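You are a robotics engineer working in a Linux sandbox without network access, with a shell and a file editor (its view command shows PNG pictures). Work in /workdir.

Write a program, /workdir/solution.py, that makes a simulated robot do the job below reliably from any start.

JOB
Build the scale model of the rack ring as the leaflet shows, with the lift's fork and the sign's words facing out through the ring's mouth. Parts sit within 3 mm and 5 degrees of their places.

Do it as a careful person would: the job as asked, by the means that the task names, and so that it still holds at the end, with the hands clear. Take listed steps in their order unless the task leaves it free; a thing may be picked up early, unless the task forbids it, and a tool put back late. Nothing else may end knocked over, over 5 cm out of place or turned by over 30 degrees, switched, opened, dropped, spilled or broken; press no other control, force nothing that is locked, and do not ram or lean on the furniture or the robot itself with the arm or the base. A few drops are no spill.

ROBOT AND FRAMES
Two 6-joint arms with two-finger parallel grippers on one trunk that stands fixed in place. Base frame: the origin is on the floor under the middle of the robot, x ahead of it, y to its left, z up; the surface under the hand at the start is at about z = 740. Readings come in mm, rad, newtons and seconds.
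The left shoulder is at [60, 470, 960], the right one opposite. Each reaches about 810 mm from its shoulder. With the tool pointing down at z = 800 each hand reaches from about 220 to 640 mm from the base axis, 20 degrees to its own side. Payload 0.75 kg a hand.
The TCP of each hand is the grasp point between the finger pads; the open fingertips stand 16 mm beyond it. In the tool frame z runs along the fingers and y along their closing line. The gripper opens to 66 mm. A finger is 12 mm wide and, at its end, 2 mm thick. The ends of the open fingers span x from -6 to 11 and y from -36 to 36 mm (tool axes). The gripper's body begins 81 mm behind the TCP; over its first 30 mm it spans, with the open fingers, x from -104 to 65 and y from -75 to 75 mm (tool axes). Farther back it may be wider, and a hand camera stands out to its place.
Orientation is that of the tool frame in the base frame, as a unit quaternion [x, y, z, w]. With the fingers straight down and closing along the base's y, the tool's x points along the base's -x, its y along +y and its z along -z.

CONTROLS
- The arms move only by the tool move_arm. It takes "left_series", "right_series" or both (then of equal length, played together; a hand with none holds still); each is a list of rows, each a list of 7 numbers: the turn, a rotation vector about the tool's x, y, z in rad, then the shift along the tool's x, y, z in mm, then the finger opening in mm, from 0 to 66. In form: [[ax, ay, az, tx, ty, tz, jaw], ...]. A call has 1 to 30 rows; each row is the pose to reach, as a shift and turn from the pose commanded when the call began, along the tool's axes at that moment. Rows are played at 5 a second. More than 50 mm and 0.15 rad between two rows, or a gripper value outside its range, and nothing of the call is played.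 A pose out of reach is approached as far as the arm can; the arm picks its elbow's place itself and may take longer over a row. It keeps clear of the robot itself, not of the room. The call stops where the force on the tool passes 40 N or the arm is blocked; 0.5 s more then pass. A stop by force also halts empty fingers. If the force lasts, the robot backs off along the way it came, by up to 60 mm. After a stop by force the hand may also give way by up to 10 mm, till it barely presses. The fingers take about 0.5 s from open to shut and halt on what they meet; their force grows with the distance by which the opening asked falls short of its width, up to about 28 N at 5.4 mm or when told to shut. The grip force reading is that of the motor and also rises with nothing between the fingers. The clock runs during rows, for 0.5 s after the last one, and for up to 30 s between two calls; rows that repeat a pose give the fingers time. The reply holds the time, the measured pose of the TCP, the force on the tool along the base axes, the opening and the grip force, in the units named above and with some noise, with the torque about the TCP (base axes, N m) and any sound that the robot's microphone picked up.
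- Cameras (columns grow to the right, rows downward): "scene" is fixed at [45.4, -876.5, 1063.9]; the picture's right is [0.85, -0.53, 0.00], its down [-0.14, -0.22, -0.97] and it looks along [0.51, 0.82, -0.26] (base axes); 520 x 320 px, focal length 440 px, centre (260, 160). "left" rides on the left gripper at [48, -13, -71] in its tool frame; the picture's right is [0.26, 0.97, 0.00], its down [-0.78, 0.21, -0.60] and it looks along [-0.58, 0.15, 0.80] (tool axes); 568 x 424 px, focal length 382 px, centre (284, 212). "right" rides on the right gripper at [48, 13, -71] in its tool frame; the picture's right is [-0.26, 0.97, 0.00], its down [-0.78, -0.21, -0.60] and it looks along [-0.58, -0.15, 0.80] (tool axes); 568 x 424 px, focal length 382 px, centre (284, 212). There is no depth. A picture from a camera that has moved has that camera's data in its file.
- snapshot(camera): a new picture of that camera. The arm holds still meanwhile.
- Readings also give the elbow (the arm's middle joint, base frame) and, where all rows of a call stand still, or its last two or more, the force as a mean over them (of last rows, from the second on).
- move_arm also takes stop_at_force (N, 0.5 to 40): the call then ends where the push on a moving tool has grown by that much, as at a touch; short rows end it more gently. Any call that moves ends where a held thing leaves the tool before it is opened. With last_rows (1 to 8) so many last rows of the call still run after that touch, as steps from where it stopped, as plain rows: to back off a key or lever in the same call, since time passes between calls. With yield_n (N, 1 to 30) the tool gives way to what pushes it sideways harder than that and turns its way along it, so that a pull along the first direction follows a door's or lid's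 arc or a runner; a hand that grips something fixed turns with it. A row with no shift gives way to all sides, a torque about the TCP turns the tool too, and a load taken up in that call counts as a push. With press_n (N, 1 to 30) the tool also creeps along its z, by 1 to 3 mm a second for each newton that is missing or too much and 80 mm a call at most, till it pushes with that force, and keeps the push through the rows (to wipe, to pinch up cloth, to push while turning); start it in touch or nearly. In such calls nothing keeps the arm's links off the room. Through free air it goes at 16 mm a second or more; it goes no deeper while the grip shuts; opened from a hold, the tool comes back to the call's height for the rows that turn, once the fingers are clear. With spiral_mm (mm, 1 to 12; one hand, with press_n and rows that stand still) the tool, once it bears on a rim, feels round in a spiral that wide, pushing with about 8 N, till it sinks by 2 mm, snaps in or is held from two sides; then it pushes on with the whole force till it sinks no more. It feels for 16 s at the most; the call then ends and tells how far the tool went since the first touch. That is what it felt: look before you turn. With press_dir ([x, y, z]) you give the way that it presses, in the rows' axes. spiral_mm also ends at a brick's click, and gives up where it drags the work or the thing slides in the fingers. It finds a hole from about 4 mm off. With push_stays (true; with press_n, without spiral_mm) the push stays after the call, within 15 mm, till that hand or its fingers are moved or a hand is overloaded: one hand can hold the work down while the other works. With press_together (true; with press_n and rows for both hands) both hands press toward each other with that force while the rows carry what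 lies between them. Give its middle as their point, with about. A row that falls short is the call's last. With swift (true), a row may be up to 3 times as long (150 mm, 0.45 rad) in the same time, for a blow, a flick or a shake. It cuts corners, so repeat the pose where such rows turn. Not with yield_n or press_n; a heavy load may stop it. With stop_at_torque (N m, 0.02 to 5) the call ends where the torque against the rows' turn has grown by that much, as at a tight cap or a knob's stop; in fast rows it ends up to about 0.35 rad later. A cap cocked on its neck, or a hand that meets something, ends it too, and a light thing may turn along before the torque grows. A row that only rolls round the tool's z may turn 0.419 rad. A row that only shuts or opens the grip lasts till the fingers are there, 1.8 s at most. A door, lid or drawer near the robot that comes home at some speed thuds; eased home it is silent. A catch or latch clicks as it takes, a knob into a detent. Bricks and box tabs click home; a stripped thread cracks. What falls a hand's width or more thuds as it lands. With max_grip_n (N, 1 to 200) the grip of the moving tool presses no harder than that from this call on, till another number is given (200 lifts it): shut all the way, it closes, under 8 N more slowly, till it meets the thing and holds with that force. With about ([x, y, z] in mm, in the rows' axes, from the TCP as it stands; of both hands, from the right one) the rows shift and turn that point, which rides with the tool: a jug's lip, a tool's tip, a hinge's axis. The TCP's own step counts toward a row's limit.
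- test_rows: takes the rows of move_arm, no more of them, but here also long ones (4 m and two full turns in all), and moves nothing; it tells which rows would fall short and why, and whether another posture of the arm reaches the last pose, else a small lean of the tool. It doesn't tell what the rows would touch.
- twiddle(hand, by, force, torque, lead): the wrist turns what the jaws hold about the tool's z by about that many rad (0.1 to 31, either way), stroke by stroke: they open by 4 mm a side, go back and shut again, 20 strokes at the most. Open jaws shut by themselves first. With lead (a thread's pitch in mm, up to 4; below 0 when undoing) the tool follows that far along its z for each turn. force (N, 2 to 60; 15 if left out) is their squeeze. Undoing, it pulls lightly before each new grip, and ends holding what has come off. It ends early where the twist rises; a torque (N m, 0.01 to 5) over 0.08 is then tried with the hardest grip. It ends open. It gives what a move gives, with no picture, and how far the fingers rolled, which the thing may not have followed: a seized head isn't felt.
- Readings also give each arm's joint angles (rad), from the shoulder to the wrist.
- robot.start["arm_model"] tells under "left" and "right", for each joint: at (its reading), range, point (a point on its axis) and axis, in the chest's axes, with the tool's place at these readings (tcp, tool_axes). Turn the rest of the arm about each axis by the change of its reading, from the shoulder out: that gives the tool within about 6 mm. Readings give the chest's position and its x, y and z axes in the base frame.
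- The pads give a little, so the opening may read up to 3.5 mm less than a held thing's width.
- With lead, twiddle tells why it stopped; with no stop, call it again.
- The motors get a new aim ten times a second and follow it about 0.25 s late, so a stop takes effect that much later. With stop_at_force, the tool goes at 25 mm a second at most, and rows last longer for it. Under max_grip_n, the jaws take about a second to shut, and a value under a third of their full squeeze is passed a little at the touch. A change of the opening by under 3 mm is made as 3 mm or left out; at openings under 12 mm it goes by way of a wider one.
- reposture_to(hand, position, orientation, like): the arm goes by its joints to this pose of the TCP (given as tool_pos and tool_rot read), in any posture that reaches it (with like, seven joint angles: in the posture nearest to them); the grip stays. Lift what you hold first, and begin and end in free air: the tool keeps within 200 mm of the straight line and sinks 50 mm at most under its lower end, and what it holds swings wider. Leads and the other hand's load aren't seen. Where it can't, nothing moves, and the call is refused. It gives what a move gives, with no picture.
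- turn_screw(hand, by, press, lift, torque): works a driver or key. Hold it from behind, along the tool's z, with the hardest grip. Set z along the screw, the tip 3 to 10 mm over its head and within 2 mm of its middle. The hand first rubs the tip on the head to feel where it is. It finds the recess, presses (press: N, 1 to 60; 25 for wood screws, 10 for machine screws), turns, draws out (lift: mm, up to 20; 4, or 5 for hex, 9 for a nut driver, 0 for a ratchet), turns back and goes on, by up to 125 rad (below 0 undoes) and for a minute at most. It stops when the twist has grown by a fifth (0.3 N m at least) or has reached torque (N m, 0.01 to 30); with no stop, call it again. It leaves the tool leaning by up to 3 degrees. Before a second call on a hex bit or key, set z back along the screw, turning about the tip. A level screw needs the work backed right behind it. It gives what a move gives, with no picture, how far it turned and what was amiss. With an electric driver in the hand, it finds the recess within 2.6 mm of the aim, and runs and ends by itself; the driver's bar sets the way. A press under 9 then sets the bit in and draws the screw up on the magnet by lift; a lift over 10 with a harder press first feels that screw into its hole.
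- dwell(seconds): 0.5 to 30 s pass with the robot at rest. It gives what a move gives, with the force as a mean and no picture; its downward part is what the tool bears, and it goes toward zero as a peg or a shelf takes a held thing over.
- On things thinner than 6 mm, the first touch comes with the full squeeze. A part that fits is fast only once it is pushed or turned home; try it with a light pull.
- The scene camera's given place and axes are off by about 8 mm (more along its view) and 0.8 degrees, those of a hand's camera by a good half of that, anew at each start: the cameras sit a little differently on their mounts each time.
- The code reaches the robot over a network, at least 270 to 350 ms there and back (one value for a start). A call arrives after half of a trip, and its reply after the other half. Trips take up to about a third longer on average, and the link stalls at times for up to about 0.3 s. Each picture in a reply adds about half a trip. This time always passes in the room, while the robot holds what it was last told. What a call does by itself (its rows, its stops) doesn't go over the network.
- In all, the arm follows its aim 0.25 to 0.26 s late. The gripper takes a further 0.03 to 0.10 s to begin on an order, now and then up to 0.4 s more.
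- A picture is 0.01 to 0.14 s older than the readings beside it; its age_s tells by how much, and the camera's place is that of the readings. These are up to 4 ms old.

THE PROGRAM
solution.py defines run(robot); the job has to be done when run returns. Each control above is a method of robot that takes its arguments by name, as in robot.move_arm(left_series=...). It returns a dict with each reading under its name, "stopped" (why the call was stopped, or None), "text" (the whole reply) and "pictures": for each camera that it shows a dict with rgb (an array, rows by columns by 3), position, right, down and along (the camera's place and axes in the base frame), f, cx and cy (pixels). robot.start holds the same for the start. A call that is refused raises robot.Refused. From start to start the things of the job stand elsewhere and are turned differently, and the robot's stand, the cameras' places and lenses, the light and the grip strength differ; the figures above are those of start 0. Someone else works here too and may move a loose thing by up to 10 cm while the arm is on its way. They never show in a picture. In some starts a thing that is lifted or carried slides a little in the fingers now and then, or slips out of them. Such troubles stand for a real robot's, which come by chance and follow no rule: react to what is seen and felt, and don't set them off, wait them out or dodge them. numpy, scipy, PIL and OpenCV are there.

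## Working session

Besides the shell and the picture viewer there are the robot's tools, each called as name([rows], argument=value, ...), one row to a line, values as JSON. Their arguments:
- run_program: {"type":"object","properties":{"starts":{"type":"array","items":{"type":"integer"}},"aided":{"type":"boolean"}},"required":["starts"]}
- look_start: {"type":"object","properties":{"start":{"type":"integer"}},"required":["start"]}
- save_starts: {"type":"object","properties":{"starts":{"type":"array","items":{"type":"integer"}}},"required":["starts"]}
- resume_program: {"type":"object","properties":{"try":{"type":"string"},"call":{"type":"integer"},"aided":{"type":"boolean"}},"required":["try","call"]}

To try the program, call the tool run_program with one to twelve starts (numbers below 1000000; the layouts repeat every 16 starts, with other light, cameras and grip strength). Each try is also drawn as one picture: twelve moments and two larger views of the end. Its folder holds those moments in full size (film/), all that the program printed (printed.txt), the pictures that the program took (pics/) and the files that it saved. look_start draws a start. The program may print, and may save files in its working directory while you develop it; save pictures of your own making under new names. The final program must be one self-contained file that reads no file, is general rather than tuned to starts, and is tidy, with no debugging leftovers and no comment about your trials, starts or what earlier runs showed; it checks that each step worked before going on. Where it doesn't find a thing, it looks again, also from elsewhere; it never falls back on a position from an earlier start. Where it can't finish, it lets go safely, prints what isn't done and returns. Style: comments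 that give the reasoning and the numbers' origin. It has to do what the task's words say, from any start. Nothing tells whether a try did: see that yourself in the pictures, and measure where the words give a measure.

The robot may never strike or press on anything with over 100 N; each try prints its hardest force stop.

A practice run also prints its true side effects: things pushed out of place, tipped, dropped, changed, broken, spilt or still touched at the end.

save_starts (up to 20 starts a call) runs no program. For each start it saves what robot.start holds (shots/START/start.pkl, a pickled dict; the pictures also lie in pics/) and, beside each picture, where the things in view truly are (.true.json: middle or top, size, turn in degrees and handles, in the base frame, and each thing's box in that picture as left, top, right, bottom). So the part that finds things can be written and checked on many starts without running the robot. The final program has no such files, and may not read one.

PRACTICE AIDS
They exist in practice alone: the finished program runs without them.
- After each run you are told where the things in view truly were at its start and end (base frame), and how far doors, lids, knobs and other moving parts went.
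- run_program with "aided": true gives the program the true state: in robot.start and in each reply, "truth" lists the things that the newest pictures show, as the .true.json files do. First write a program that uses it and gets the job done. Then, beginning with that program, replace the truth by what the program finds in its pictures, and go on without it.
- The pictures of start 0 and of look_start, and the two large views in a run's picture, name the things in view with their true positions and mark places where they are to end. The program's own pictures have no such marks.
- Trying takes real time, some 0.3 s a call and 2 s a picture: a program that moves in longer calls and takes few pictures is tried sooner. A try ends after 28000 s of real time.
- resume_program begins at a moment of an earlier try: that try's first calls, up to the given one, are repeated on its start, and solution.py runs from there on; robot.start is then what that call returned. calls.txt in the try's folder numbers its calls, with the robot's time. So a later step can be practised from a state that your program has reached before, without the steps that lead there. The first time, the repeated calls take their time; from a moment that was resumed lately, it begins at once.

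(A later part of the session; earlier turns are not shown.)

```bash
cd /workdir; cat src/e_fit.py src/f_find.py
```

```text
# ======================================================================================
# Fitting shapes to pictures by their edges
# ======================================================================================

MODEL_ERROR = 0.07  # mm by which a modelled edge may be off


class Var:
    """A pose that a fit may change, with what is known of it beforehand.

    spread is the doubt in its three turns (degrees) and its three shifts (mm); None holds it fixed."""

    def __init__(self, T, spread=None):
        self.T, self.prior, self.spread, self.free = T, T, spread, spread is not None
        if self.free:
            self.info = np.diag((np.asarray(spread) * np.repeat([DEG, 1], 3)) ** -2)


def product(chain):
    T = np.eye(4)
    for var in chain:
        T = T @ var.T
    return T


def leverage(chain, P, direction, index):
    """How far the nudges of a chain's free Vars move world points along the given directions."""
    J, parent = np.zeros((len(P), 6 * len(index))), np.eye(4)
    for var in chain:
        here = parent @ var.T
        if var in index:
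            k, R = 6 * index[var], parent[:3, :3]
            J[:, k:k + 6] += np.c_[np.cross(P - here[:3, 3], direction) @ R, direction @ R]
        parent = here
    return J


def soften(edges, blur):
    """Blur a field of edges so that a lone edge keeps its size, and no crowd of them passes 1."""
    pairs = np.ascontiguousarray(edges, np.complex64)[..., None].view(np.float32)
    soft = cv2.GaussianBlur(pairs, (0, 0), blur).view(np.complex64)[..., 0] * blur * 2.5
    return soft / np.maximum(np.abs(soft), 1)


class Picture:
    """One picture, with its gradients in brightness and two colour differences."""

    # Colour differences are weighted up: white parts on pale wood differ mostly in hue.
    MIX = np.array([[0.333, 0.333, 0.333], [0.7, -0.7, 0], [0.5, 0.5, -1.0]], np.float32)

    def __init__(self, shot):
        self.rgb = np.asarray(shot["rgb"], np.uint8)
        self.f, self.c = float(shot["f"]), np.array([shot["cx"], shot["cy"]]) - 0.5
        axes = np.c_[shot["right"], shot["down"], shot["along"]]
        self.given = pose(Rotation.from_matrix(axes).as_matrix(), shot["position"])
        self.size = np.array(self.rgb.shape[1::-1])
        image = cv2.GaussianBlur(self.rgb.astype(np.float32) @ self.MIX.T, (0, 0), 0.6)
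        self.packed = [np.int16(cv2.Sobel(image, -1, *order, scale=100 / 8)) for order in ((1, 0), (0, 1))]  # in hundredths
        self.grain = max(0.7, float(np.percentile(np.hypot(*map(norm, self.gradients())), 40)))
        self.glare = cv2.erode(cv2.blur(self.rgb[..., 1], (3, 3)), np.ones((5, 5))) > 245  # white shows no edge here
        self.fields = {}

    def gradients(self, at=None):
        """Along the columns and along the rows; of all pixels, or at these places."""
        return [(g if at is None else cv2.remap(g, np.float32(at), None, cv2.INTER_CUBIC)) / np.float32(100) for g in self.packed]

    def thin(self):
        """Edges, one pixel wide, as numbers of size up to 1 whose angle is twice their normal's.

        Summed along a shape's edges, true edges then add up while clutter cancels out."""
        gx, gy = self.gradients()
        g = (gx * gx - gy * gy).sum(2) + 2j * (gx * gy).sum(2)
        full, angle = np.sqrt(np.abs(g)).astype(np.float32), np.angle(g).astype(np.float32) / 2
        rows, columns = np.indices(full.shape, np.float32)
        size = np.maximum(full - 1.8 * self.grain, 0)
        for sign in (1, -1):
            size *= full >= cv2.remap(full, columns + sign * np.cos(angle), rows + sign * np.sin(angle), cv2.INTER_LINEAR)
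        return size / (size + 2) * np.exp(2j * angle)

    def field(self, blur):
        if blur not in self.fields:
            self.fields[blur] = np.pad(soften(self.thin, blur), 1)
        return self.fields[blur]

    def agreement(self, uv, normal, blur):
        """From -1 to 1: how well the picture shows an edge with this normal at these pixels."""
        at = np.clip(np.rint(uv).astype(int) + 1, 0, self.size + 1)
        return (self.field(blur)[at[..., 1], at[..., 0]] * (normal[..., 0] - 1j * normal[..., 1]) ** 2).real

    def project(self, P):
        """Pixels of points given in the camera's frame."""
        return self.f * P[..., :2] / np.maximum(P[..., 2:], 1.0) + self.c

    def inside(self, uv, margin=2):
        return ((uv > margin) & (uv < self.size - 1 - margin)).all(-1)

    def edges_near(self, uv, normal, reach, most=4):
        """The strongest edges across each normal: their offsets (px) and their credibility (0 to 1)."""
        steps = np.arange(-reach - 1, reach + 2)
        along = normal[:, ::-1] * [-1, 1]
        across, askew = 0, 0
        for side in (-1.2, 0, 1.2):  # a short stretch of the edge evens out grain and jags
            gx, gy = self.gradients((uv + side * along)[:, None] + steps[:, None] * normal[:, None])
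            across = across + (gx * normal[:, :1, None] + gy * normal[:, 1:, None]) / 3
            askew = askew + (gx * along[:, :1, None] + gy * along[:, 1:, None]) / 3
        across, askew = norm(across), norm(askew)[:, 1:-1]
        before, here, after = across[:, :-2], across[:, 1:-1], across[:, 2:]
        peak = (here >= before) & (here > after)
        offset = steps[1:-1] + 0.5 * (after - before) / np.maximum(2 * here - before - after, 1e-6)
        strength = np.maximum(here - 2 * askew - 1.2 * self.grain, 0) * peak
        # Sharpening leaves a faint echo beside each strong edge.
        strength *= here > 0.3 * cv2.dilate(here.astype(np.float32), np.ones((1, 7)))
        best = np.argsort(-strength, 1)[:, :most]
        strength = np.take_along_axis(strength, best, 1)
        return np.take_along_axis(offset, best, 1).clip(-reach - 1, reach + 1), strength / (strength + 3.0)


class Sight:
    """One shape in one picture. Camera and shape are each placed by a chain of Vars."""

    def __init__(self, picture, camera, shape, chain, blockers=()):
        self.picture, self.camera, self.shape, self.chain = picture, camera, shape, chain
        self.blockers = blockers  # blockers: (shape, chain, mm to grow it by)

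    def relative(self):
        return inv(product(self.camera)) @ product(self.chain)

    def unhidden(self, eye, P, keep):
        keep = keep[~self.shape.hides(eye, P[keep], -self.shape.plump)]
        here = product(self.chain)
        for other, chain, grow in self.blockers:
            if len(keep):
                to_other = inv(product(chain)) @ here
                keep = keep[~other.hides(carry(to_other, eye), carry(to_other, P[keep]), grow)]
        return keep

    def choose(self, margin=2):
        """Pick the edge points that can be seen, and weigh them by the length of edge they stand for."""
        shape, picture, M = self.shape, self.picture, self.relative()
        eye, P = inv(M)[:3, 3], carry(M, shape.P)
        facing = np.einsum("nkd,nd->nk", shape.faces, eye - shape.P)
        keep = np.flatnonzero((P[:, 2] > 15) & picture.inside(picture.project(P), margin) & (facing.prod(1) <= 0))
        keep = self.unhidden(eye, shape.P, keep)
        uv = picture.project(P[keep])
        along = picture.project(carry(M, shape.P[keep] + 0.1 * shape.step[keep])) - uv
        length, along = 10 * norm(along), unit(along)
        weight = shape.weight[keep] * np.minimum(length / 4, 1)
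        if len(keep) > 1:  # two edges within 2.5 px blur into one that lies at neither
            i, j = cKDTree(uv).query_pairs(4.0, output_type="ndarray").T
            apart = np.abs(cross2(along[i], uv[j] - uv[i]))
            close = (np.abs(cross2(along[i], along[j])) < 0.25) & (apart > 0.35) & (apart < 2.5)
            close &= shape.edge[keep[i]] != shape.edge[keep[j]]
            weight[np.unique(np.r_[i[close], j[close]])] *= 0.25
        self.keep, self.uv, self.weight = keep, uv, weight
        self.normal = along[:, ::-1] * [1, -1]

    def measure(self, reach):
        self.choose()
        self.offset = self.credit = np.zeros((0, 4))
        if len(self.keep):
            self.offset, self.credit = self.picture.edges_near(self.uv, self.normal, reach)

    def leave_to(self, rival):
        """Pass over the edges that another shape accounts for better, like a painted field's round a section's foot."""
        if len(self.keep) and len(rival.keep):
            spots = self.uv[:, None] + self.offset[..., None] * self.normal[:, None]
            far, k = cKDTree(rival.uv).query(spots)
            across = np.abs(((spots - rival.uv[k]) * rival.normal[k]).sum(-1))
            alike = np.abs(cross2(self.normal[:, None], rival.normal[k])) < 0.3
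            self.credit = self.credit * ~(alike & (far < 8) & (across < np.minimum(2, np.abs(self.offset))))

    def errors(self, blur):
        """Per point: how far (px) the matching edge lies along the normal, and how sure the match is."""
        uv = self.picture.project(carry(self.relative(), self.shape.P[self.keep]))
        miss = self.offset - ((uv - self.uv) * self.normal).sum(1)[:, None]
        like = self.credit * np.exp(-0.5 * (miss / blur) ** 2)
        total = like.sum(1)
        return (like * miss).sum(1) / (total + 1e-9), total / (total + 0.12)

    def equations(self, index, sure, noise):
        """The px that each free Var's nudges move the points across their edges, and the points' weights."""
        C = product(self.camera)
        P = carry(product(self.chain), self.shape.P[self.keep])
        Pc = carry(inv(C), P)
        slope = np.c_[self.normal, -(self.normal * Pc[:, :2]).sum(1) / Pc[:, 2]] * self.picture.f / Pc[:, 2:]
        slope = slope @ C[:3, :3].T
        # Points of one edge share its errors, the picture's and the model's, so a long edge counts less than its points.
        w, edge = self.weight * sure, self.shape.edge[self.keep]
        w = w / (noise ** 2 + np.bincount(edge, w)[edge] * (noise ** 2 / 12 + (MODEL_ERROR * self.picture.f / Pc[:, 2]) ** 2))
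        return leverage(self.chain, P, slope, index) - leverage(self.camera, P, slope, index), w

    def colours(self, P):
        """The colours that the picture has at those of these points of level faces that are in view."""
        M = self.relative()
        eye, uv = inv(M)[:3, 3], self.picture.project(carry(M, P))
        seen = self.unhidden(eye, P, np.flatnonzero(self.picture.inside(uv) & (unit(eye - P)[:, 2] > 0.25)))
        return [colour_name(cv2.getRectSubPix(self.picture.rgb, (3, 3), tuple(uv[k])).mean((0, 1))) for k in seen]


def colour_name(rgb):
    """Told mostly by hue, as glare washes colours out; a colour cast gives grey a saturation of up to 0.12."""
    hue, saturation, _ = cv2.cvtColor(np.float32([[rgb]]), cv2.COLOR_RGB2HSV)[0, 0]
    return "grey" if saturation < 0.16 else ("red", "wood", "green", "blue", "red")[np.searchsorted((18, 85, 180, 300), hue)]


def cross2(a, b):
    return a[..., 0] * b[..., 1] - a[..., 1] * b[..., 0]


def free_vars(sights):
    return {v: k for k, v in enumerate(dict.fromkeys(v for s in sights for v in s.camera + s.chain if v.free))}


def fit(sights, reaches):
    """Move the free Vars till the shapes' edges lie on the pictures' edges; returns their covariance.

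    Every point is drawn softly to all edges near it, and the softness shrinks with the reach (px)."""
    index = free_vars(sights)
    if not index:
        return None
    for reach in reaches:
        for s in sights:
            s.measure(reach)
        for s, rival in itertools.permutations(sights, 2):
            if s.picture is rival.picture:
                s.leave_to(rival)
        for blur in np.geomspace(reach / 2, max(reach / 5, 0.6), 4):
            H = block_diag(*(v.info for v in index))
            g = H @ np.concatenate([gap(v.prior, v.T) for v in index])
            for s in sights:
                if len(s.keep):
                    miss, sure = s.errors(blur)
                    J, w = s.equations(index, sure, 0.6 * blur)
                    H += J.T @ (w[:, None] * J)
                    g += J.T @ (w * miss)
            for v, step in zip(index, np.linalg.solve(H, g).reshape(-1, 6)):
                v.T = nudged(v.T, step)
    return np.linalg.inv(H)


def support(sights):
    """How many points' worth of edge should show, and the share of it that does."""
    due = found = 0.0
    for s in sights:
        s.measure(3)
        sure, glare = s.errors(0.9)[1], s.picture.glare[tuple(np.rint(s.uv).astype(int).T[::-1])]
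        due, found = due + s.weight @ np.where(glare, 0.25 + 0.75 * sure, 1), found + s.weight @ sure
    return due, found / (due + 1e-9)


def colour_match(sights, unseen=1.0):
    """The share of a shape's patches that look right, for the colour that does worst; `unseen` where none is in view."""
    rights = [[seen == colour for s in sights for seen in s.colours(P)] for colour, P in sights[0].shape.patches.items()]
    return min((np.mean(right) for right in rights if right), default=unseen)


def scan(sights, moves, blur, margin=-20):
    """How well the pictures would fit if the shape were moved so (poses in its own frame)."""
    score = np.zeros(len(moves))
    for s in sights:
        s.choose(margin)
        every = 1 + len(s.keep) // 100
        P, step, weight = s.shape.P[s.keep[::every]], s.shape.step[s.keep[::every]], s.weight[::every] * every
        for k in range(0, len(moves), 4000):
            M = s.relative() @ moves[k:k + 4000]
            uv = s.picture.project(carry(M, P))
            along = unit(s.picture.project(carry(M, P + 0.1 * step)) - uv)
            score[k:k + 4000] += s.picture.agreement(uv, along[..., ::-1] * [1, -1], blur) @ weight
    return score


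def jog(var, sights, rank):
    """Try a shape's Var all over its wide doubts (2.5 mm or degrees and more), so that a fit begins at the right edges.

    With a rank over 0, so many better peaks are passed over; with None it stays as it is."""
    if rank is None or not sights:
        return
    chain, pitch = sights[0].chain, np.repeat([1.2 / sights[0].shape.radius / DEG, 1.2], 3)
    rows = grid(*(within(1.6 * doubt, step) if doubt >= 2.5 else [0] for doubt, step in zip(var.spread, pitch)))
    tried, rest = changes(rows), product(chain[chain.index(var) + 1:])
    tried = pose(tried[:, :3, :3] @ var.T[:3, :3], var.T[:3, 3] + rows[:, 3:])
    score = scan(sights, inv(var.T @ rest) @ tried @ rest, 2.5) / (sum(s.weight.sum() for s in sights) + 10)
    score -= 0.015 * norm(rows / var.spread) ** 2
    for _ in range(rank):
        score[np.abs((rows - rows[score.argmax()]) / pitch).max(1) < 2.5] = -np.inf
    var.T = tried[score.argmax()] if np.isfinite(score.max()) else var.T


def aim_search(sights, turn_by, roll_by, blur=2.0, most=3):
    """The likeliest turns of the camera (up to so many rad) that bring the shapes onto the picture's edges."""
    for s in sights:
        s.choose()
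    if sum(len(s.keep) for s in sights) < 5:
        return []
    picture, camera = sights[0].picture, product(sights[0].camera)
    P = np.vstack([carry(s.relative(), s.shape.P[s.keep]) for s in sights])
    normal, weight = np.vstack([s.normal for s in sights]), np.hstack([s.weight for s in sights])
    some = np.linspace(0, len(P) - 1, min(len(P), 260)).astype(int)
    P, normal, weight = P[some], normal[some], weight[some]
    pitch = 1.5 * blur / picture.f
    spread = np.sqrt(np.mean(norm(picture.project(P) - picture.project(P).mean(0)) ** 2)) + 1
    pans = np.arange(-turn_by, turn_by + 1e-9, pitch)
    rolls = np.linspace(-roll_by, roll_by, 1 + 2 * int(np.ceil(roll_by * spread / (1.5 * blur))))
    axis = unit(P.mean(0))
    across = unit(np.cross(Y, axis))
    turns = Rotation.from_rotvec(grid(pans, pans) @ np.array([across, np.cross(axis, across)])).as_matrix()
    score = np.array([picture.agreement(picture.project((P @ rot(axis * roll).T) @ turns.transpose(0, 2, 1)),
                                        normal, blur) @ weight for roll in rolls])
    best = score.max(0).reshape(len(pans), -1).astype(np.float32)
    peaks = np.flatnonzero(best == cv2.dilate(best, np.ones((5, 5))))
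    peaks = peaks[np.argsort(-best.flat[peaks])][:most]
    return [camera @ pose((turns[k] @ rot(axis * rolls[score[:, k].argmax()])).T) for k in peaks]


class Chart:
    """The edges of several views, projected down onto level planes, for finding things that stand.

    A thing's level edges fall on one another at their own height only, so other edges fade."""

    def __init__(self, views, area, cell):
        self.origin, self.cell, self.shots = np.array(area[::2], float), cell, []
        self.size = np.array([fft.next_fast_len(int(n)) for n in (area[1::2] - self.origin) / cell])
        self.level, self.candidates = functools.cache(self.level), functools.cache(self.candidates)
        for view in views:
            picture, camera = view.picture, view.camera()
            v, u = np.nonzero((np.abs(picture.thin) > 0.15) & view.past_fingers())
            edges, uv = picture.thin[v, u], np.c_[u, v] - picture.c
            along = np.c_[-np.sin(np.angle(edges) / 2), np.cos(np.angle(edges) / 2)]
            rays = [np.c_[(uv + k * along) / picture.f, np.ones(len(uv))] @ camera[:3, :3].T for k in (0, 1)]
            steep = unit(rays[0])[:, 2] < -0.35
            self.shots.append((view, np.abs(edges[steep]), [r[steep, :2] / r[steep, 2:] for r in rays]))

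    def level(self, z):
        """The spectrum of the mean edges at this height."""
        total, cover, coarse = 0, 0.3, self.size // 5
        cells = self.origin + (np.indices(coarse).reshape(2, -1).T + 0.5) * self.cell * self.size / coarse
        for view, strength, slopes in self.shots:
            eye = view.camera()[:3, 3]
            a, b = ((eye[:2] + (z - eye[2]) * slope - self.origin) / self.cell for slope in slopes)
            inside = ((a > 0) & (a < self.size - 1)).all(1)
            total = total + soften(splat(a[inside], (b - a)[inside], strength[inside], self.size), 1.2)
            cover = cover + view.shows(at_height(cells, z), view.camera(), 20 * DEG)
        return fft.fft2(total / cv2.resize(np.float32(cover).reshape(coarse), self.size[::-1]))

    def candidates(self, shape, turns, floor, most):
        """The poses, standing at that height, in which a shape's chief level edges match best."""
        chief = (np.abs(shape.step[:, 2]) < 1e-6) & (shape.weight == 1)
        P, step = (shape.P[chief] - shape.centre * [1, 1, 0]), shape.step[chief]
        best, best_yaw = np.full(self.size, -1, np.float32), np.zeros(self.size)
        steps = int(0.8 * np.pi * norm(P[:, :2]).max() / self.cell / turns) + 2
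        for yaw in np.linspace(0, 2 * np.pi / turns, steps, endpoint=False):
            spectrum, R = 0, rot(Z * yaw)[:2, :2]
            for z in np.unique(P[:, 2].round()):
                at = P[:, 2].round() == z
                mask = splat(P[at, :2] @ R.T / self.cell, step[at, :2] @ R.T, 1.0, self.size)
                spectrum = spectrum + self.level(floor + z) * fft.fft2(mask).conj()
            score = fft.ifft2(spectrum).real
            best_yaw[score > best] = yaw
            best = np.maximum(best, score)
        peaks = np.argwhere(best == cv2.dilate(best, np.ones((7, 7))))
        peaks = peaks[np.argsort(-best[tuple(peaks.T)])[:most]]
        return [flat(*(self.origin + self.cell * at), floor, best_yaw[tuple(at)]) @ shift(shape.centre * [-1, -1, 0])
                for at in peaks]


def splat(points, steps, strength, size):
    """Short pieces of edge summed into cells (which wrap round), each by its length and twice its angle."""
    cells = np.zeros(size, np.complex64)
    values = strength * (steps[:, 0] + 1j * steps[:, 1]) ** 2 / np.maximum(norm(steps), 1e-9)
    np.add.at(cells, tuple((np.rint(points).astype(int) % size).T), values.astype(np.complex64))
    return cells
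```

```bash
cd /workdir; cat src/g_world.py src/h_arm.py
```

```text
# ======================================================================================
# The things on the table, their places in the model, and how they may be held
# ======================================================================================

SPARE = 12.0  # the jaws open so much wider than what they take
BACK_OFF = 55.0  # how far back along its fingers a hand begins and ends a grasp
ASKEW = 20.0  # the drawback of a grasp that isn't square to the gripped faces


class Thing:
    """Something on the table. turns is the number of yaws that look alike."""

    def __init__(self, name, shape, turns=1):
        self.name, self.shape, self.outline, self.turns = name, shape, shape, turns  # a search goes by the outline
        self.T = None  # where it is taken to be; None while that isn't known
        self.floor = TABLE  # the height of what it stands on
        self.place = "board" if name == "board" else None  # the name of its place in the model
        self.base = self.seat = None  # once it is built in: what carries it, and its pose on that
        dots = np.vstack([shape.corners, shape.P])
        self.dots = dots[np.unique(np.round(dots / 7), axis=0, return_index=True)[1]]

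    def move_to(self, T):
        self.T, self.seat = T, inv(self.base.T) @ T if self.base else None

    def alike(self):
        return [turn(Z * 2 * np.pi * k / self.turns) for k in range(self.turns)]


class Part(Thing):
    """holds: (point, closing direction, width, drawback) in its own frame.

    entry: offsets from its seat, through which it is brought in; at the last one it is lined up.
    tips: two points of the features that mate; sink: how far those slide together.
    gate: how far off (as in Arm.misses) they may meet; about half of what their fit allows.
    slop: how loosely it sits in its place, as the spreads of a Var."""

    def __init__(self, name, shape, turns, holds, entry, tips, sink, gate, slop=(0.5, 0.5, 1.5, 0.9, 0.9, 0.5)):
        super().__init__(name, shape, turns)
        self.entry, self.tips = np.array(entry, float), np.array(tips, float)
        self.sink, self.gate, self.slop = sink, np.array(gate), slop
        self.grasps, self.widths, self.drawbacks = map(np.array, zip(*grasps_of(shape, holds)))
        self.steady = name not in ("mast", "sign")  # these two barely stand by themselves

    def askew(self, grasp):
        return self.drawbacks[span(self.grasps, grasp).argmin()] >= ASKEW

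    def ways_to_close(self, grasp, width, sights):
        """The grasps to try in turn, till the fingers feel the width that goes with one."""
        return [(grasp, width)]


def grasps_of(shape, holds):
    """Tool poses in a part's frame in which the open hand is clear of it and both fingertips will meet it.

    They lean about the closing line. Some are also askew to the gripped faces, a last resort for reach."""
    half, lean, skew = grid((0, 180), within(75, 7.5), within(21, 7)).T
    turns = spin(2, half * DEG) @ spin(1, lean * DEG) @ spin(0, skew * DEG)
    for point, closing, width, drawback in holds:
        R = np.c_[np.cross(closing, -Z), closing, -Z] @ turns
        balls, tips = hand_balls("left", width + SPARE), grid((-5, 5), (-0.5, 0.5), [3.85])
        rise = -3.85 - (R[:, 2] @ (tips * [1, width + SPARE, 1]).T).min(1)  # keeps the fingertips' lowest corner at its height
        pinch = pose(R, point + np.outer(rise, Z))
        way_in = pinch[:, None] @ shift(np.outer(np.linspace(0, -BACK_OFF, 5), Z) - PINCH)
        clear = (shape.distance(carry(way_in, balls[:, :3])) - balls[:, 3]).min((1, 2)) > 1.8
        meets = shape.distance(carry(pinch, tips * [0.8, 0.8 * width, 0.5])).reshape(-1, 2, 2).min(1).max(1) < 0
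        for k in np.flatnonzero(clear & meets):
            yield way_in[k, 0], width, drawback + (lean[k] / 40) ** 2 + ASKEW * abs(skew[k]) / 7


class Section(Part):
    """A rack section. It is held across a bay, by the bin that juts out under the cap and by the rail behind that.

    The fingertips end between this rail and the shelf below it, 3 to 4 mm from either."""

    def __init__(self, name, colour, pin_bay=None):
        holds = [(carry(bay_frame(a), [0, PIN_RADIUS - 3.5, RACK_HEIGHT - 13]), bay_frame(a)[:3, 1], BAY_OUT - BAY_IN + 7,
                  abs(a) / 20) for a in BAYS]
        holes = at_height(arc(PEG_RADIUS, 100, 80, 1) - [0, RACK_RADIUS], 0)
        # Neighbours stand 2 mm apart, so a section comes down outside the ring and is moved in over its pegs.
        super().__init__(name, rack_shape(colour, pin_bay), 1, holds, [(0, 22, 40), (0, 22, 15), (0, 0, 13)],
                         holes, 7, (0.8, 0.8, 1, 0.7, 0.7))
        self.outline = rack_shape("grey", None)

    def ways_to_close(self, grasp, width, sights):
        """A bay without that bin is held by its cap, with the higher fingertip 4 mm over the rail."""
        outward = unit((carry(grasp, PINCH) + [0, RACK_RADIUS, 0]) * [1, 1, 0])
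        rise = max(9.5 - (width + SPARE / 2) * abs(grasp[2, 1]), 0)
        ways = [(grasp, width), (shift(3.5 * outward + rise * Z) @ grasp, width - 7)]
        mouth = carry(bay_frame(-np.arcsin(outward[0]) / DEG), grid(within(7.5, 2.5), BAY_IN - np.array([3, 4.5, 6]), [103.1]))
        # The bin shows as blue all over; lower bins may fill much of its place, but hardly all of it.
        shares = [seen.count("blue") / len(seen) for seen in (s.colours(mouth) for s in sights) if len(seen) > 4]
        return ways if min(shares, default=0) > 0.88 else ways[::-1]  # in doubt, the higher grasp does less harm


def make_things():
    def pair(x, y=0):
        return [(-x, y, 0), (x, y, 0)]

    things = [
        Thing("board", board_shape()),
        Thing("leaflet", leaflet_shape()),
        Thing("holder", holder_shape()),
        Part("pedestal", pedestal_shape(), 4, [((0, 0, 17), rot(Z * a * DEG) @ X, 30, 0) for a in range(0, 180, 15)],
             [(0, 0, 35), (0, 0, 13)], pair(6), 7, (1, 1, 1.2, 0.5, 0.5)),
        Part("mast", mast_shape(), 4, [((0, 0, 70), axis, 12, 0) for axis in (X, Y)],
             [(0, 0, 45), (0, 0, SOCKET_DEPTH + 6)], pair(6), SOCKET_DEPTH, (0.8, 0.8, 1, 0.7, 0.7), (2.5, 2.5, 2, 0.8, 0.8, 0.5)),
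        Part("fork", fork_shape(), 1, [((0, SLEEVE_AT, 10), X, 20, 0), ((0, SLEEVE_AT, 14), Y, 20, 2), ((0, -12, 5.5), X, 26, 6)],
             [(0, 0, 78), (0, 0, 56)], pair(6, SLEEVE_AT), 50, (1, 1, 1, 0.7, 0.7), (2.5, 2.5, 2, 2.5, 2.5, 1.5)),
        Part("bin", bin_shape(), 2, [((0, 0, 12), X, 19, 0), ((0, 0, 12), Y, 29, 1)],
             [(0, 0, 35), (0, 0, 11)], pair(8), 1.3, (1.2, 1.2, 1, 0.6, 0.6), (2, 2, 2, 1.5, 1.5, 1)),
        Section("red-footed rack section", "red", 20),
        Section("green-footed rack section", "green", -20),
        *(Section(f"plain rack section {k}", "grey") for k in (1, 2, 3)),
        Part("tie beam", beam_shape(), 2, [((x, 0, 6), Y, 22, abs(x) / 50) for x in (0, -25, 25, -50, 50)],
             [(0, 0, 40), (0, 0, 18)], pair(67.55), 11, (1, 0.7, 0.35, 0.4, 0.4)),
        Part("sign", sign_shape(), 1, [((x, 0, 21), Y, 3, abs(x) / 25) for x in (0, -25, 25)],
             [(0, 0, 35), (0, 0, SLOT_DEPTH + 6)], pair(40), SLOT_DEPTH, (1, 1, 0.35, 0.5, 0.3))]
    return {thing.name: thing for thing in things}


# The places in the leaflet's order, each with the places of what it rests on.
STEPS = {"pedestal": ["board"], "mast": ["pedestal"], "fork": ["mast"], "bin": ["fork"],
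         "right": ["board"], "back": ["board"], "left": ["board"], "red": ["board"], "green": ["board"],
         "tie beam": ["red", "green"], "sign": ["tie beam"]}


def seat_of(place):
    """The pose on the board that belongs to a place."""
    mast = DECK + 26 - SOCKET_DEPTH
    across = PIN_RADIUS * np.sin(-50 * DEG)  # the top pins stand 50 degrees round from the board's x
    if place in FIELDS:
        return flat(0, 0, DECK, (FIELDS[place] - 90) * DEG) @ shift(0, RACK_RADIUS, 0)
    return shift({"board": (0, 0, 0), "pedestal": (0, 0, DECK), "mast": (0, 0, mast),
                  "fork": (0, -SLEEVE_AT, mast + COLLAR_TOP),
                  "bin": (0, TRAY_AT - SLEEVE_AT + 0.6, mast + COLLAR_TOP + TRAY_FLOOR),  # it settles 0.6 mm down the sagging tray
                  "tie beam": (0, across, DECK + RACK_HEIGHT),
                  "sign": (0, across, DECK + RACK_HEIGHT + 9 - SLOT_DEPTH)}[place])


def stand_shape():
    """The robot's own slab and the columns under its shoulders."""
    s = Shape(1e3)
    s.prism(rect(-500, 172, -620, 620), 770, 835)
    for at in SHOULDER.values():
        s.prism(circle(75, 8) + at[:2], 835, 920)
    return s.done()


STAND = stand_shape()
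FAR = 60.0  # gaps wider than this are all alike


def arm_balls(side, Q, jaw):
    """Centres and radii of the balls that stand for an arm and its hand, in each of the postures."""
    _, points, T = links(side, Q)
    hand = hand_balls(side, jaw)
    shoulder, elbow, wrist = (points[:, k, None] for k in (1, 2, 3))
    u = np.linspace(0, 1, 7)[:-1, None]
    limbs = np.concatenate([elbow + u * (wrist - elbow), elbow + u[1:4] * (shoulder - elbow)], 1)
    return np.concatenate([carry(T, hand[:, :3]), limbs], 1), np.r_[hand[:, 3], [42] * 9], T


def gaps_to(shape, T, centres, radii):
    """Per posture, the least gap between its balls and a shape that stands at T."""
    local = carry(inv(T), centres)
    low, high = shape.corners.min(0), shape.corners.max(0)
    near = np.maximum(low - local, local - high).max(-1) - radii < FAR
    gaps = np.full(near.shape, FAR)
    if near.any():
        gaps[near] = shape.distance(local[near]) - np.broadcast_to(radii, near.shape)[near]
    return np.minimum(gaps.min(-1), FAR)


def clearance(side, Q, jaw, things, load=None, other=None, table=True):
    """Per posture, the least gap (mm) to the table, the stand, the things and the other arm's balls.

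    load is a held thing's points in the tool's frame."""
    centres, radii, T = arm_balls(side, np.atleast_2d(Q), jaw)
    if load is not None:
        centres, radii = np.concatenate([centres, carry(T, load)], 1), np.r_[radii, np.zeros(len(load))]
    gaps = np.full(len(centres), FAR)
    if table:
        gaps = np.minimum((centres[..., 2] - radii).min(1) - TABLE, gaps_to(STAND, np.eye(4), centres, radii + 10))
    for thing in things:
        gaps = np.minimum(gaps, gaps_to(thing.shape, thing.T, centres, radii))
    if other is not None:
        for size in np.unique(other[1]):
            apart = cKDTree(other[0][other[1] == size]).query(centres, distance_upper_bound=size + 42 + FAR)[0]
            gaps = np.minimum(gaps, (apart - radii).min(1) - size)
    return gaps


# ======================================================================================
# Driving a soft arm
# ======================================================================================

class Trouble(Exception):
    """A step that didn't work out."""


class GiveUp(Exception):
    """The job can't be finished."""


OPEN = 66.0
# Measured from readings against commands, per joint: the sag (rad per N m of weight), the lag that
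# friction usually leaves (rad) and the most that it leaves in free air.
SAG = np.array([0, 2.7, 2.7, 9, 9, 0]) / 1000
USUAL_LAG = np.array([5.5, 11.5, 7.5, 3, 3.5, 4.5]) / 1000
MOST_LAG = np.array([13, 21, 17, 14, 16, 24]) / 1000
BAND = np.array([5, 9, 7.5, 2.2, 1.7, 4.3]) / 1000  # the lag at which a joint follows a slow command
TOUCH = 4.5  # mm of commanded descent without progress that show contact; the arm gives about 1 mm per N
LEVER = 280.0  # mm that one rad of turn counts for, so that both row limits are met alike


def span(A, B):
    """How far apart tool poses are, in mm of shift or its worth in turn."""
    cosine = ((A[..., :3, :3] * B[..., :3, :3]).sum((-1, -2)) - 1) / 2
    return np.maximum(norm(A[..., :3, 3] - B[..., :3, 3]), LEVER * np.arccos(cosine.clip(-1, 1)))


def timed(side, Q, pace):
    """One posture per row along Q, at most pace mm apart, starting and ending gently."""
    T = forward(side, Q)
    steps = np.maximum(span(T[1:], T[:-1]), LEVER * np.abs(np.diff(Q, axis=0)).max(1) * 0.7) + 1e-6
    done = np.cumsum(steps) - steps / 2
    speed = np.minimum(pace, np.sqrt(2 * 14 * np.minimum(done, steps.sum() - done)))  # 14 mm per row squared
    clock = np.r_[0, np.cumsum(steps / speed)]
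    ticks = np.linspace(0, clock[-1], int(np.ceil(clock[-1])) + 1)[1:]
    return np.stack([np.interp(ticks, clock, q) for q in Q.T], 1)


class Arm:
    """Postures are true ones: the readings, corrected by the joints' offsets and the tilt of the arm's foot."""

    def __init__(self, robot, side):
        self.robot, self.side = robot, side
        self.offset, self.tilt, self.bias = np.zeros(6), np.zeros(2), np.zeros(6)
        self.load = self.hold = self.span = None  # the held Part, its pose in the tool's frame, and its width
        self.shaky = False  # whether that hold isn't to be trusted for fine work
        self.jaw, self.aim = OPEN, None  # as commanded
        self.trail = np.zeros(6)  # where each joint stands in its band of friction
        self.note(robot.start)
        self.lens = Picture(robot.start["pictures"][side])  # stands in for pictures yet to be taken
        self.mount = self.given_mount = inv(self.tool()) @ self.lens.given

    def note(self, reply):
        self.read, self.width = joints_read(self.side, reply), reply[self.side + "_width"]
        if self.load:
            self.load.T = self.tool() @ self.hold

    def stance(self):
        return shift(SHOULDER[self.side]) @ turn([*self.tilt, 0]) @ shift(-SHOULDER[self.side])

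    def tool(self, read=None):
        return self.stance() @ forward(self.side, (self.read if read is None else read) + self.offset)

    def posture(self):
        return inverse(self.side, self.tool())

    def reading_at(self, Q):
        return inverse(self.side, inv(self.stance()) @ forward(self.side, Q)) - self.offset

    def solve(self, T):
        Q = inverse(self.side, T)
        if np.min(slack(Q)) < -0.06:
            raise Trouble("the pose is out of reach")
        return Q

    def sag(self, q):
        return SAG * gravity(self.side, q) + self.bias

    def rest(self):
        """Put the command where the arm is. Rows are relative to it, and no reading tells it."""
        aim = self.read - self.sag(self.read)
        T = forward(self.side, aim)
        self.note(self.robot.reposture_to(hand=self.side, position=T[:3, 3], like=np.insert(aim, 2, 0),
                                          orientation=Rotation.from_matrix(T[:3, :3]).as_quat()))
        self.aim = aim

    def send(self, aims, jaws):
        """Play commanded postures as rows."""
        rows = [(self.aim, self.jaw)]
        for aim, jaw in zip(aims, np.broadcast_to(jaws, len(aims))):
            last = rows[-1][0]
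            parts = 1 + int(span(forward(self.side, aim), forward(self.side, last)) / 41)
            rows += [(last + (aim - last) * (k + 1) / parts, float(jaw)) for k in range(parts)]
        for batch in (rows[k:k + 30] for k in range(1, len(rows), 30)):
            moves = inv(forward(self.side, self.aim)) @ forward(self.side, np.array([aim for aim, _ in batch]))
            series = [[*rotvec(M[:3, :3]), *M[:3, 3], jaw] for M, (_, jaw) in zip(moves, batch)]
            reply = self.robot.move_arm(**{self.side + "_series": np.array(series)})
            self.aim, self.jaw = batch[-1]
            self.note(reply)
            if reply["stopped"] or "as far as the arm can" in reply["text"]:
                self.rest()
                raise Trouble(f"the {self.side} arm was stopped: {reply['stopped'] or 'out of reach'}")

    def lag(self):
        """How far each joint stands from where its command would put it without friction."""
        return self.read - self.aim - self.sag(self.read)

    def play(self, Q, jaw=None):
        """Run through postures. Each joint's command leads it by its sag and by its friction's lag."""
        lag = self.lag().clip(-MOST_LAG, MOST_LAG) * [1, 1, 1, 0, 0, 0]
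        aims, start, anchor, way = [], self.read, self.read, np.zeros(6)
        for q in self.reading_at(Q):
            moves = np.abs(q - anchor) > 5e-4
            way, anchor = np.where(moves, np.sign(q - anchor), way), np.where(moves, q, anchor)
            lag = np.where(moves, -way * USUAL_LAG, lag)
            aims.append(q - self.sag(q) - lag)
        self.send(aims, self.jaw if jaw is None else jaw)
        # Long moves show how far the middle of the friction band is from the sag as reckoned.
        self.bias += 0.15 * (self.lag() + way * USUAL_LAG).clip(-0.01, 0.01) * (np.abs(self.read - start) > 0.03)
        self.trail = self.lag().clip(-BAND, BAND)

    def line(self, T, start=None):
        """Postures along the straight way to a tool pose."""
        start = self.tool() if start is None else start
        d = gap(T, start)
        return self.solve(np.array([nudged(start, d * u) for u in np.linspace(0, 1, 3 + int(span(T, start) / 4))]))

    def glide(self, T, pace):
        """Straight to a tool pose; friction leaves it 1 to 3 mm off."""
        self.play(timed(self.side, self.line(T), pace))

    def slide(self, by):
        """Shift the command without turning it, and note where that leaves each joint in its band."""
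        aim, read = self.aim, self.read
        self.send([inverse(self.side, shift(by) @ forward(self.side, aim))], self.jaw)
        asked, moved = self.aim - aim, self.read - read
        dragged = np.sign(asked) * moved > 6e-4
        self.trail = np.where(dragged, -np.sign(asked) * BAND, (self.trail + moved - asked).clip(-BAND, BAND))

    def creep(self, point, by):
        """Move a point of the tool by a few mm; returns the move that is to be expected in free air.

        A turn of the command reaches the motors in jumps of about 0.01 rad, which jolt the wrist, so the command is
        only shifted. A joint follows once it trails at the edge of its band; the shift is sought that allows for that."""
        J, per_mm = jacobian(self.side, self.posture(), point)[3:], np.linalg.inv(jacobian(self.side, self.aim))[:, 3:]
        best, care = np.zeros(3), np.array([1, 1, 0.6])
        for size in (9, 3, 0.8):
            tried = best + size * grid(*[within(1, 0.2)] * 3)
            trails = self.trail - tried @ per_mm.T
            held = trails.clip(-BAND, BAND)
            moves = (held - trails) @ J.T
            doubt = 0.04 * norm((held - self.trail) * norm(J.T * care))  # crossing a band is never exact
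            k = np.argmin(np.hypot(norm((moves - by) * care), doubt))
            best = tried[k]
        self.slide(best)
        return moves[k]

    def misses(self, frame, goal, gate):
        """How a frame that rides on the tool stands to a goal: the gap, the gap in gates, and the height over it.

        gate: how far off it should pass at most, as three turns (degrees) and two shifts, in level axes with the goal's yaw."""
        miss = gap(goal, self.tool() @ frame)
        return miss, (miss.reshape(2, 3) @ rot(Z * yaw_of(goal))).ravel()[:5] / gate / [DEG, DEG, DEG, 1, 1], -miss[5]

    def poise(self, frame, goal, gate):
        """Stop 8 mm over the goal, coming from above, as joints that keep their direction follow best.

        Friction leaves the turns a little different each time, so it is repeated till they are within the gate."""
        for _ in range(5):
            self.glide(shift(16 * Z) @ goal @ inv(frame), 10)
            self.glide(shift(10 * Z) @ goal @ inv(frame), 4)
            self.slide(-2 * Z)
            if np.abs(self.misses(frame, goal, gate)[1][:3]).max() < 1:
                break

    def home_in(self, frame, goal, gate, depth):
        """Steer a poised frame down through its goal, and so many mm on. False if something stops it."""
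        (miss, off, height), owed = self.misses(frame, goal, gate), 0.0
        for step in range(30):
            if height < 0.5 - depth:
                return True
            waits = norm(off[3:]) > 1 and height > 0.5 and step < 16
            sink = np.clip(height - 2.5, 0.2, 1.5) if waits else np.clip(height + depth, 1.2, 3)
            due = -self.creep(frame[:3, 3], np.r_[miss[3:5] * (height > -1.5), -sink])[2]
            before, (miss, off, height) = height, self.misses(frame, goal, gate)
            owed = 0.0 if abs(before - height) > max(0.4 * due, 0.5) else owed + due - before + height
            if owed > TOUCH + 0.5:
                break
        return False

    def grip(self, jaws):
        """Work the fingers through these openings, with every joint's command mid-band so that nothing springs."""
        jaws = np.r_[self.jaw, np.clip(jaws, 0, OPEN)]
        self.send([self.read - self.sag(self.read)] * len(jaws), jaws)
        self.trail = np.zeros(6)
```

```bash
cd /workdir; cat src/i_bench.py src/k_plan.py
```

```text
# ======================================================================================
# Getting about the bench
# ======================================================================================

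MARGIN = 24.0  # mm kept clear in quick moves: sag, trailing and cut corners take up to about 15
POINTING_DOWN = pose(np.diag([-1.0, 1, -1]))


class NoWay(Trouble):
    """No clear route was found, so nothing has moved."""


def keep_out(outline, height):
    """A block of space that may hold something that hasn't been seen."""
    shape = Shape(1e3)
    shape.prism(outline, 0, height)
    block = Thing("unseen", shape.done())
    block.T = shift(0, 0, TABLE)
    return block


class Bench:
    def __init__(self, robot):
        self.robot, self.things = robot, make_things()
        self.board = self.things["board"]
        self.filled = {"board": self.board}  # place: the part that has been put there
        self.arms = [Arm(robot, side) for side in SHOULDER]
        self.rng = np.random.default_rng(0)
        self.lost = {}  # thing: where it was last, and a block over all the room that it may now take up
        # No part is over 120 mm high; the leaflet, 265 mm high, stands at the back.
        self.unseen = [keep_out(rect(150, 1200, -900, 900), 135), keep_out(rect(600, 1200, -900, 900), 280)]

    def other(self, arm):
        return self.arms[arm is self.arms[0]]

    def holder_of(self, thing):
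        return next((arm for arm in self.arms if arm.load is thing), None)

    def known(self):
        return [thing for thing in self.things.values() if thing.T is not None]

    def obstacles(self, *but):
        return [thing for thing in self.known() if thing not in but] + self.unseen + [block for _, block in self.lost.values()]

    def balls(self, arm, Q=None):
        """An arm as an obstacle, swollen because the robot keeps its own distance from itself."""
        centres, radii, _ = arm_balls(arm.side, np.atleast_2d(arm.posture() if Q is None else Q), arm.jaw)
        return centres.reshape(-1, 3), np.tile(np.ceil(radii / 15) * 15 + 15, len(centres))

    def gaps(self, arm, Q, jaw, balls):
        load = carry(arm.hold, arm.load.dots) if arm.load else None
        return clearance(arm.side, Q, jaw, self.obstacles(arm.load), load, balls)

    def leg(self, arm, a, b):
        """Postures from a to b, straight in the joints; the wrist keeps a load upright where it can."""
        length = max(span(*forward(arm.side, np.array([a, b]))), 450 * np.abs(a - b).max())
        Q = np.linspace(a, b, 3 + int(length / 14))
        if arm.load:
            T = forward(arm.side, Q)
            up = (T @ arm.hold)[:, :3, 2]
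            wanted = unit(np.linspace(up[0], up[-1], len(Q)))
            turns = unit(np.cross(up, wanted)) * np.arccos((up * wanted).sum(1).clip(-1, 1))[:, None]
            R = Rotation.from_rotvec(turns).as_matrix() @ T[:, :3, :3]
            level = inverse(arm.side, pose(R, wrist_of(T) + WRIST_TO_TCP * R[..., 2]))
            if slack(level).min() > -0.06 and np.abs(np.diff(level, axis=0)).max() < 0.2:
                return level
        return Q

    def vias(self, arm, ends, scatter):
        """Postures to pass through: raised along the direct way, drawn back from its ends, and so many at random."""
        direct = self.leg(arm, *ends)
        bases = forward(arm.side, direct[np.linspace(0, len(direct) - 1, 4).astype(int)])
        raised = [shift(Z * up + back * unit((SHOULDER[arm.side] - T[:3, 3]) * [1, 1, 0])) @ T
                  for T in bases for up, back in ((45, 0), (90, 0), (140, 20), (200, 50), (90, 90), (170, 140), (30, 70))]
        backed = [shift(Z * up) @ T @ shift(-back * Z) for T in bases[[0, -1]] for back in (40, 100) for up in (0, 40)]
        random = self.rng.choice(ends, scatter) + self.rng.normal(size=(scatter, 6)) * self.rng.uniform(0.05, 0.4, (scatter, 1))
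        Q = np.vstack([inverse(arm.side, np.array(raised + backed)), random, self.home(arm)])
        return Q[slack(Q) > 0]

    def route(self, arm, goal, jaw, margin, give):
        """The shortest clear chain of legs; None if there is none."""
        ends, balls = np.array([arm.posture(), goal]), self.balls(self.other(arm))
        poses, room = forward(arm.side, ends), self.gaps(arm, ends, jaw, balls)

        def clear(Q):  # near the ends, where it is slow, the way may be narrower than they are by give
            need = (room - np.clip(room - 4, 2, give) + (margin / 54) ** 2 * span(forward(arm.side, Q)[:, None], poses)).min(1)
            return self.gaps(arm, Q, jaw, balls) >= np.minimum(need, margin)

        vias = self.vias(arm, ends, 0 if margin == MARGIN else 120)
        nodes = np.vstack([ends, vias[clear(vias)]])
        T = forward(arm.side, nodes)
        cost = np.maximum(span(T[:, None], T), LEVER * np.abs(nodes[:, None] - nodes).max(-1)) + 120  # a stop's worth
        legs = {}
        for _ in range(600):
            length, before = shortest_path(cost, indices=0, return_predecessors=True)
            if not np.isfinite(length[1]):
                break
            chain = [1]
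            while chain[0]:
                chain.insert(0, before[chain[0]])
            for i, j in zip(chain, chain[1:]):
                if (i, j) not in legs:
                    legs[i, j] = self.leg(arm, nodes[i], nodes[j])
                    if not clear(legs[i, j]).all():
                        cost[i, j] = np.inf
                        break
            else:
                return [legs[step] for step in zip(chain, chain[1:])]
        return None

    def home(self, arm):
        """High over the arm's own side, out of the other's way."""
        return inverse(arm.side, shift(330, 0.85 * SHOULDER[arm.side][1], 1010) @ POINTING_DOWN)

    def travel(self, arm, goal, jaw=None, may_park=True):
        """Go to a posture, slowly where only a narrow way is found. The jaws shut at the start, or open at the end."""
        jaw, other = arm.jaw if jaw is None or arm.load else jaw, self.other(arm)
        narrow = min(jaw, arm.jaw)
        if may_park and clearance(arm.side, goal, jaw, [], other=self.balls(other), table=False)[0] < 0.5 * MARGIN:
            self.park(other)
        for margin, give, pace in ((MARGIN, 2, 30 if arm.load else 37), (MARGIN / 2, 2, 14), (MARGIN / 2, 9, 9)):
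            legs = self.route(arm, goal, arm.width if arm.load else narrow, margin, give)
            if legs is None and may_park and self.park(other):
                legs = self.route(arm, goal, arm.width if arm.load else narrow, margin, give)
            if legs:
                Q = np.vstack([np.vstack([timed(arm.side, leg, pace), leg[-1]]) for leg in legs])
                return arm.play(Q, np.where(np.arange(len(Q)) < len(Q) - 3, narrow, jaw))
        raise NoWay(f"no clear way for the {arm.side} arm")

    def park(self, arm):
        """Send an arm home; True if it had to move for that."""
        away = np.abs(arm.posture() - self.home(arm)).max() > 0.1
        if away:
            self.travel(arm, self.home(arm), may_park=False)
        return away

    def viewpoints(self, arm, target, distance, steepness, balls=None, most=150):
        """Clear postures that aim the arm's camera at a point, from within these distances and angles."""
        around, roll = self.rng.uniform(0, 2 * np.pi, (2, 4000))
        R = spin(2, around) @ spin(1, (90 + self.rng.uniform(*steepness, 4000)) * DEG) @ spin(2, roll)
        Q = inverse(arm.side, pose(R, target - self.rng.uniform(*distance, (4000, 1)) * R[..., 2]) @ inv(arm.mount))
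        Q = Q[slack(Q) > 0.06][:4 * most]
        return Q[self.gaps(arm, Q, OPEN, balls) > MARGIN + 2][:most] if len(Q) else Q


# ======================================================================================
# Choosing an arm and a grasp, and a spot to change them where no grasp serves from start to finish
# ======================================================================================

LIFT = 45.0
DETOUR = 5.0  # setting a part down and taking it anew costs as much as so much awkwardness
Move = collections.namedtuple("Move", "cost part arm grasp width spot alike", defaults=[None] * 6)


def cheapest(moves):
    return min(moves, key=lambda move: move.cost, default=Move(np.inf))


def way_down(part, T, seated):
    """The poses that a part passes through on its way down to T, or up from it."""
    offsets = np.vstack([part.entry if seated else Z * LIFT, np.zeros(3)])
    return T[..., None, :, :] @ shift(offsets)


def hand_postures(arm, way, grasps):
    """Postures by stage and grasp: along a part's way down, and with the empty hand backing off from it."""
    tools = way[..., None, :, :] @ grasps
    backed = tools[..., -1:, :, :, :] @ shift(np.outer([0.3, 0.6, 1], -BACK_OFF * Z))[:, None]
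    return inverse(arm.side, np.concatenate([tools, backed], -4))


def stretch(Q, fine=False):
    """Per grasp, the awkwardness of coming near the joints' limits, and of working with a straight elbow.

    Commands reach the motors in steps of about 1 mm, which jolt a straight arm's joints the most."""
    free, jolt = slack(Q).min(-2), 0.58 / np.sin((Q[..., -4, :, 2] - 0.2) / 2)
    limits = ((0.25 - free).clip(0) / 0.2) ** 2 + 300 * (0.02 - free).clip(0)
    return np.where(free > -0.02, limits + (0.8 if fine else 0.25) * (jolt ** 2 - 1).clip(0), np.inf)


def swing(A, B, grasps):
    """Per arm and grasp, the awkwardness of carrying a part from A to B: a wrist that goes the long way round may tip it."""
    turns = np.array([np.abs(inverse(side, A @ grasps) - inverse(side, B @ grasps)).max(-1) for side in SHOULDER])
    return np.nan_to_num(turns) ** 3 / 25


class Planner(Lookout):
    def awkwardness(self, part, T, seated, grasps, widths, wanted=None):
        """Per arm and grasp, the cost of holding a part at T; infinite where it can't be done."""
        on_board = seated or T[2, 3] > TABLE + DECK - 3
        near = [thing for thing in self.obstacles(part) if not (on_board and thing is self.board)]
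        way, costs = way_down(part, T, seated), []
        if seated and any(gaps_to(thing.shape, thing.T, carry(way, part.dots), 0).min() < 3 for thing in near if not thing.base):
            return np.full((2, len(grasps)), np.inf)
        for k, arm in enumerate(self.arms):
            Q = hand_postures(arm, way, grasps)
            cost = stretch(Q, seated) + (0 if wanted is None else np.where(np.isfinite(wanted[k]), 0, np.inf))
            for width in np.unique(widths):
                some = np.flatnonzero(np.isfinite(cost) & (widths == width))
                if len(some):
                    postures = Q[:, some].reshape(-1, 6)
                    room, low = (clearance(arm.side, postures, width + SPARE, things, table=table).reshape(len(Q), -1).min(0)
                                 for things, table in ((near, False), ([self.board], True)))
                    cost[some] += np.where((room > 2.5) & (low > 0.8), ((12 - room).clip(0) / 6) ** 2, np.inf)
            costs.append(cost)
        return np.array(costs)

    def spots(self, part):
        """Free places to stand a part on: the table, or the board between its pegs."""
        rows = grid(np.arange(*TABLE_AREA[:2], 20), np.arange(*TABLE_AREA[2:], 20), np.arange(0, 360 / part.turns, 15) * DEG)
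        rows = rows[self.rng.random(len(rows)) < np.where(norm(rows[:, :2] - self.board.T[:2, 3]) < 150, 1, 0.12)]
        T = pose(spin(2, rows[:, 2]), at_height(rows[:, :2], TABLE))
        foot = part.dots[part.dots[:, 2] < 5][::2]
        on_board = np.abs(carry(inv(self.board.T) @ T, 0.6 * foot)[..., :2]).max((1, 2)) < 135
        on_table = (carry(T, foot)[..., :2] @ self.table_top[:, :2].T + self.table_top[:, 2]).max((1, 2)) < 0
        on_table &= gaps_to(self.board.shape, self.board.T, carry(T, foot), 0) > 15
        studs = carry(self.board.T, at_height(np.vstack([PEGS, square(8)]), 1.5))
        on_board &= part.shape.distance(carry(inv(T), studs)).min(1) > 9
        T[on_board, 2, 3] += DECK
        T = T[on_board | on_table]
        for thing in self.obstacles(part, self.board):
            T = T[gaps_to(thing.shape, thing.T, carry(T, part.dots[::2]), 0) > 12]
        return T

    def plan(self, part):
        """The next move toward the part's place: its cost, the arm, the grasp and its width, and where it leads.

        That is a spot or, in the part's own frame, the one of its alike turns that is to lie on its seat."""
        move = self.plan_among(part, part.drawbacks < ASKEW)
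        return move if move.cost < ASKEW else self.plan_among(part, part.drawbacks < np.inf)

    def choices(self, part, allowed):
        """Grasps, their widths and drawbacks, and per arm the cost of beginning with each. A present hold comes first."""
        grasps, widths, drawbacks = part.grasps[allowed], part.widths[allowed], part.drawbacks[allowed]
        holder = self.holder_of(part)
        if not holder:
            return grasps, widths, drawbacks, drawbacks + self.awkwardness(part, part.T, bool(part.base), grasps, widths)
        first = np.full((2, len(grasps) + 1), np.inf)
        first[self.arms.index(holder), 0] = 0
        return np.r_[[inv(holder.hold)], grasps], np.r_[holder.span, widths], np.r_[ASKEW * holder.shaky, drawbacks], first

    def plan_among(self, part, allowed):
        grasps, widths, drawbacks, first = self.choices(part, allowed)
        turns = part.alike()
        seats = self.board.T @ seat_of(part.place) @ inv(np.array(turns))
        ends = np.array([self.awkwardness(part, seat, True, grasps, widths) for seat in seats])
        ends[..., drawbacks >= ASKEW] += ASKEW  # such a hold may yet twist, so it is better changed before fine work
        direct = first + ends + [swing(part.T, seat, grasps) for seat in seats]
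        way, k, g = np.unravel_index(direct.argmin(), direct.shape)
        best = Move(direct.min(), part, self.arms[k], grasps[g], widths[g], None, turns[way])
        toll = DETOUR * (1 if part.steady else 6)
        if best.cost > toll + 1:
            ends += drawbacks + toll
            ends[..., :bool(self.holder_of(part))] = np.inf
            best = cheapest([best, *self.detours(part, self.spots(part), grasps, widths, first, ends, seats)])
        return best

    def detours(self, part, spots, grasps, widths, first, ends, seats):
        """Moves to the spots where one of the first grasps can hand over to one that serves for one of the seats."""
        hope, last = np.zeros(len(spots)), ends.min(0)
        for costs in (first, last):
            least = np.full(len(spots), np.inf)
            for k, (arm, cost) in enumerate(zip(self.arms, costs)):
                for g in np.argsort(cost)[:min(24, np.isfinite(cost).sum())]:
                    Q = hand_postures(arm, way_down(part, spots, False), grasps[g:g + 1])
                    carrying = swing(part.T, spots, grasps[g])[k] if costs is first else 0
                    least = np.minimum(least, cost[g] + stretch(Q)[:, 0] + carrying)
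            spots, hope = spots[np.isfinite(least)], (hope + least)[np.isfinite(least)]
        best = np.inf
        for s in np.argsort(hope + self.rng.uniform(0, 1, len(hope)))[:150]:
            if hope[s] < best - 0.5:
                here = self.awkwardness(part, spots[s], False, grasps, widths, np.minimum(first, last))
                there = first + here + swing(part.T, spots[s], grasps)
                k, g = np.unravel_index(there.argmin(), there.shape)
                cost = there.min() + (here + ends + [swing(spots[s], seat, grasps) for seat in seats]).min()
                best = min(best, cost)
                yield Move(cost, part, self.arms[k], grasps[g], widths[g], spots[s])

    def aside(self, part, spots):
        """The move that stands a part on one of these spots, where it can be taken again."""
        grasps, widths, drawbacks, first = self.choices(part, part.drawbacks < ASKEW)
        return cheapest(self.detours(part, spots, grasps, widths, first, np.tile(drawbacks, (1, 2, 1)), [part.T]))

    def clearing(self, part):
        """Where a loose part is in this one's way, the move that stands it elsewhere on the table."""
        loose = [thing for thing in self.obstacles(part) if isinstance(thing, Part) and not thing.base and thing.steady]
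        for other in loose:
            T, other.T = other.T, None
            move = self.plan(part)
            other.T = T
            if np.isfinite(move.cost):
                poses = np.array([part.T, self.board.T @ seat_of(part.place) if move.spot is None else move.spot])
                taken = np.vstack([carry(poses, part.dots).reshape(-1, 3), carry(poses[0] @ move.grasp, np.outer(range(-400, 0, 20), Z))])
                spots = self.spots(other)
                yield self.aside(other, spots[(spots[:, 2, 3] == TABLE) & (cKDTree(taken[:, :2]).query(spots[:, :2, 3])[0] > 170)])
```

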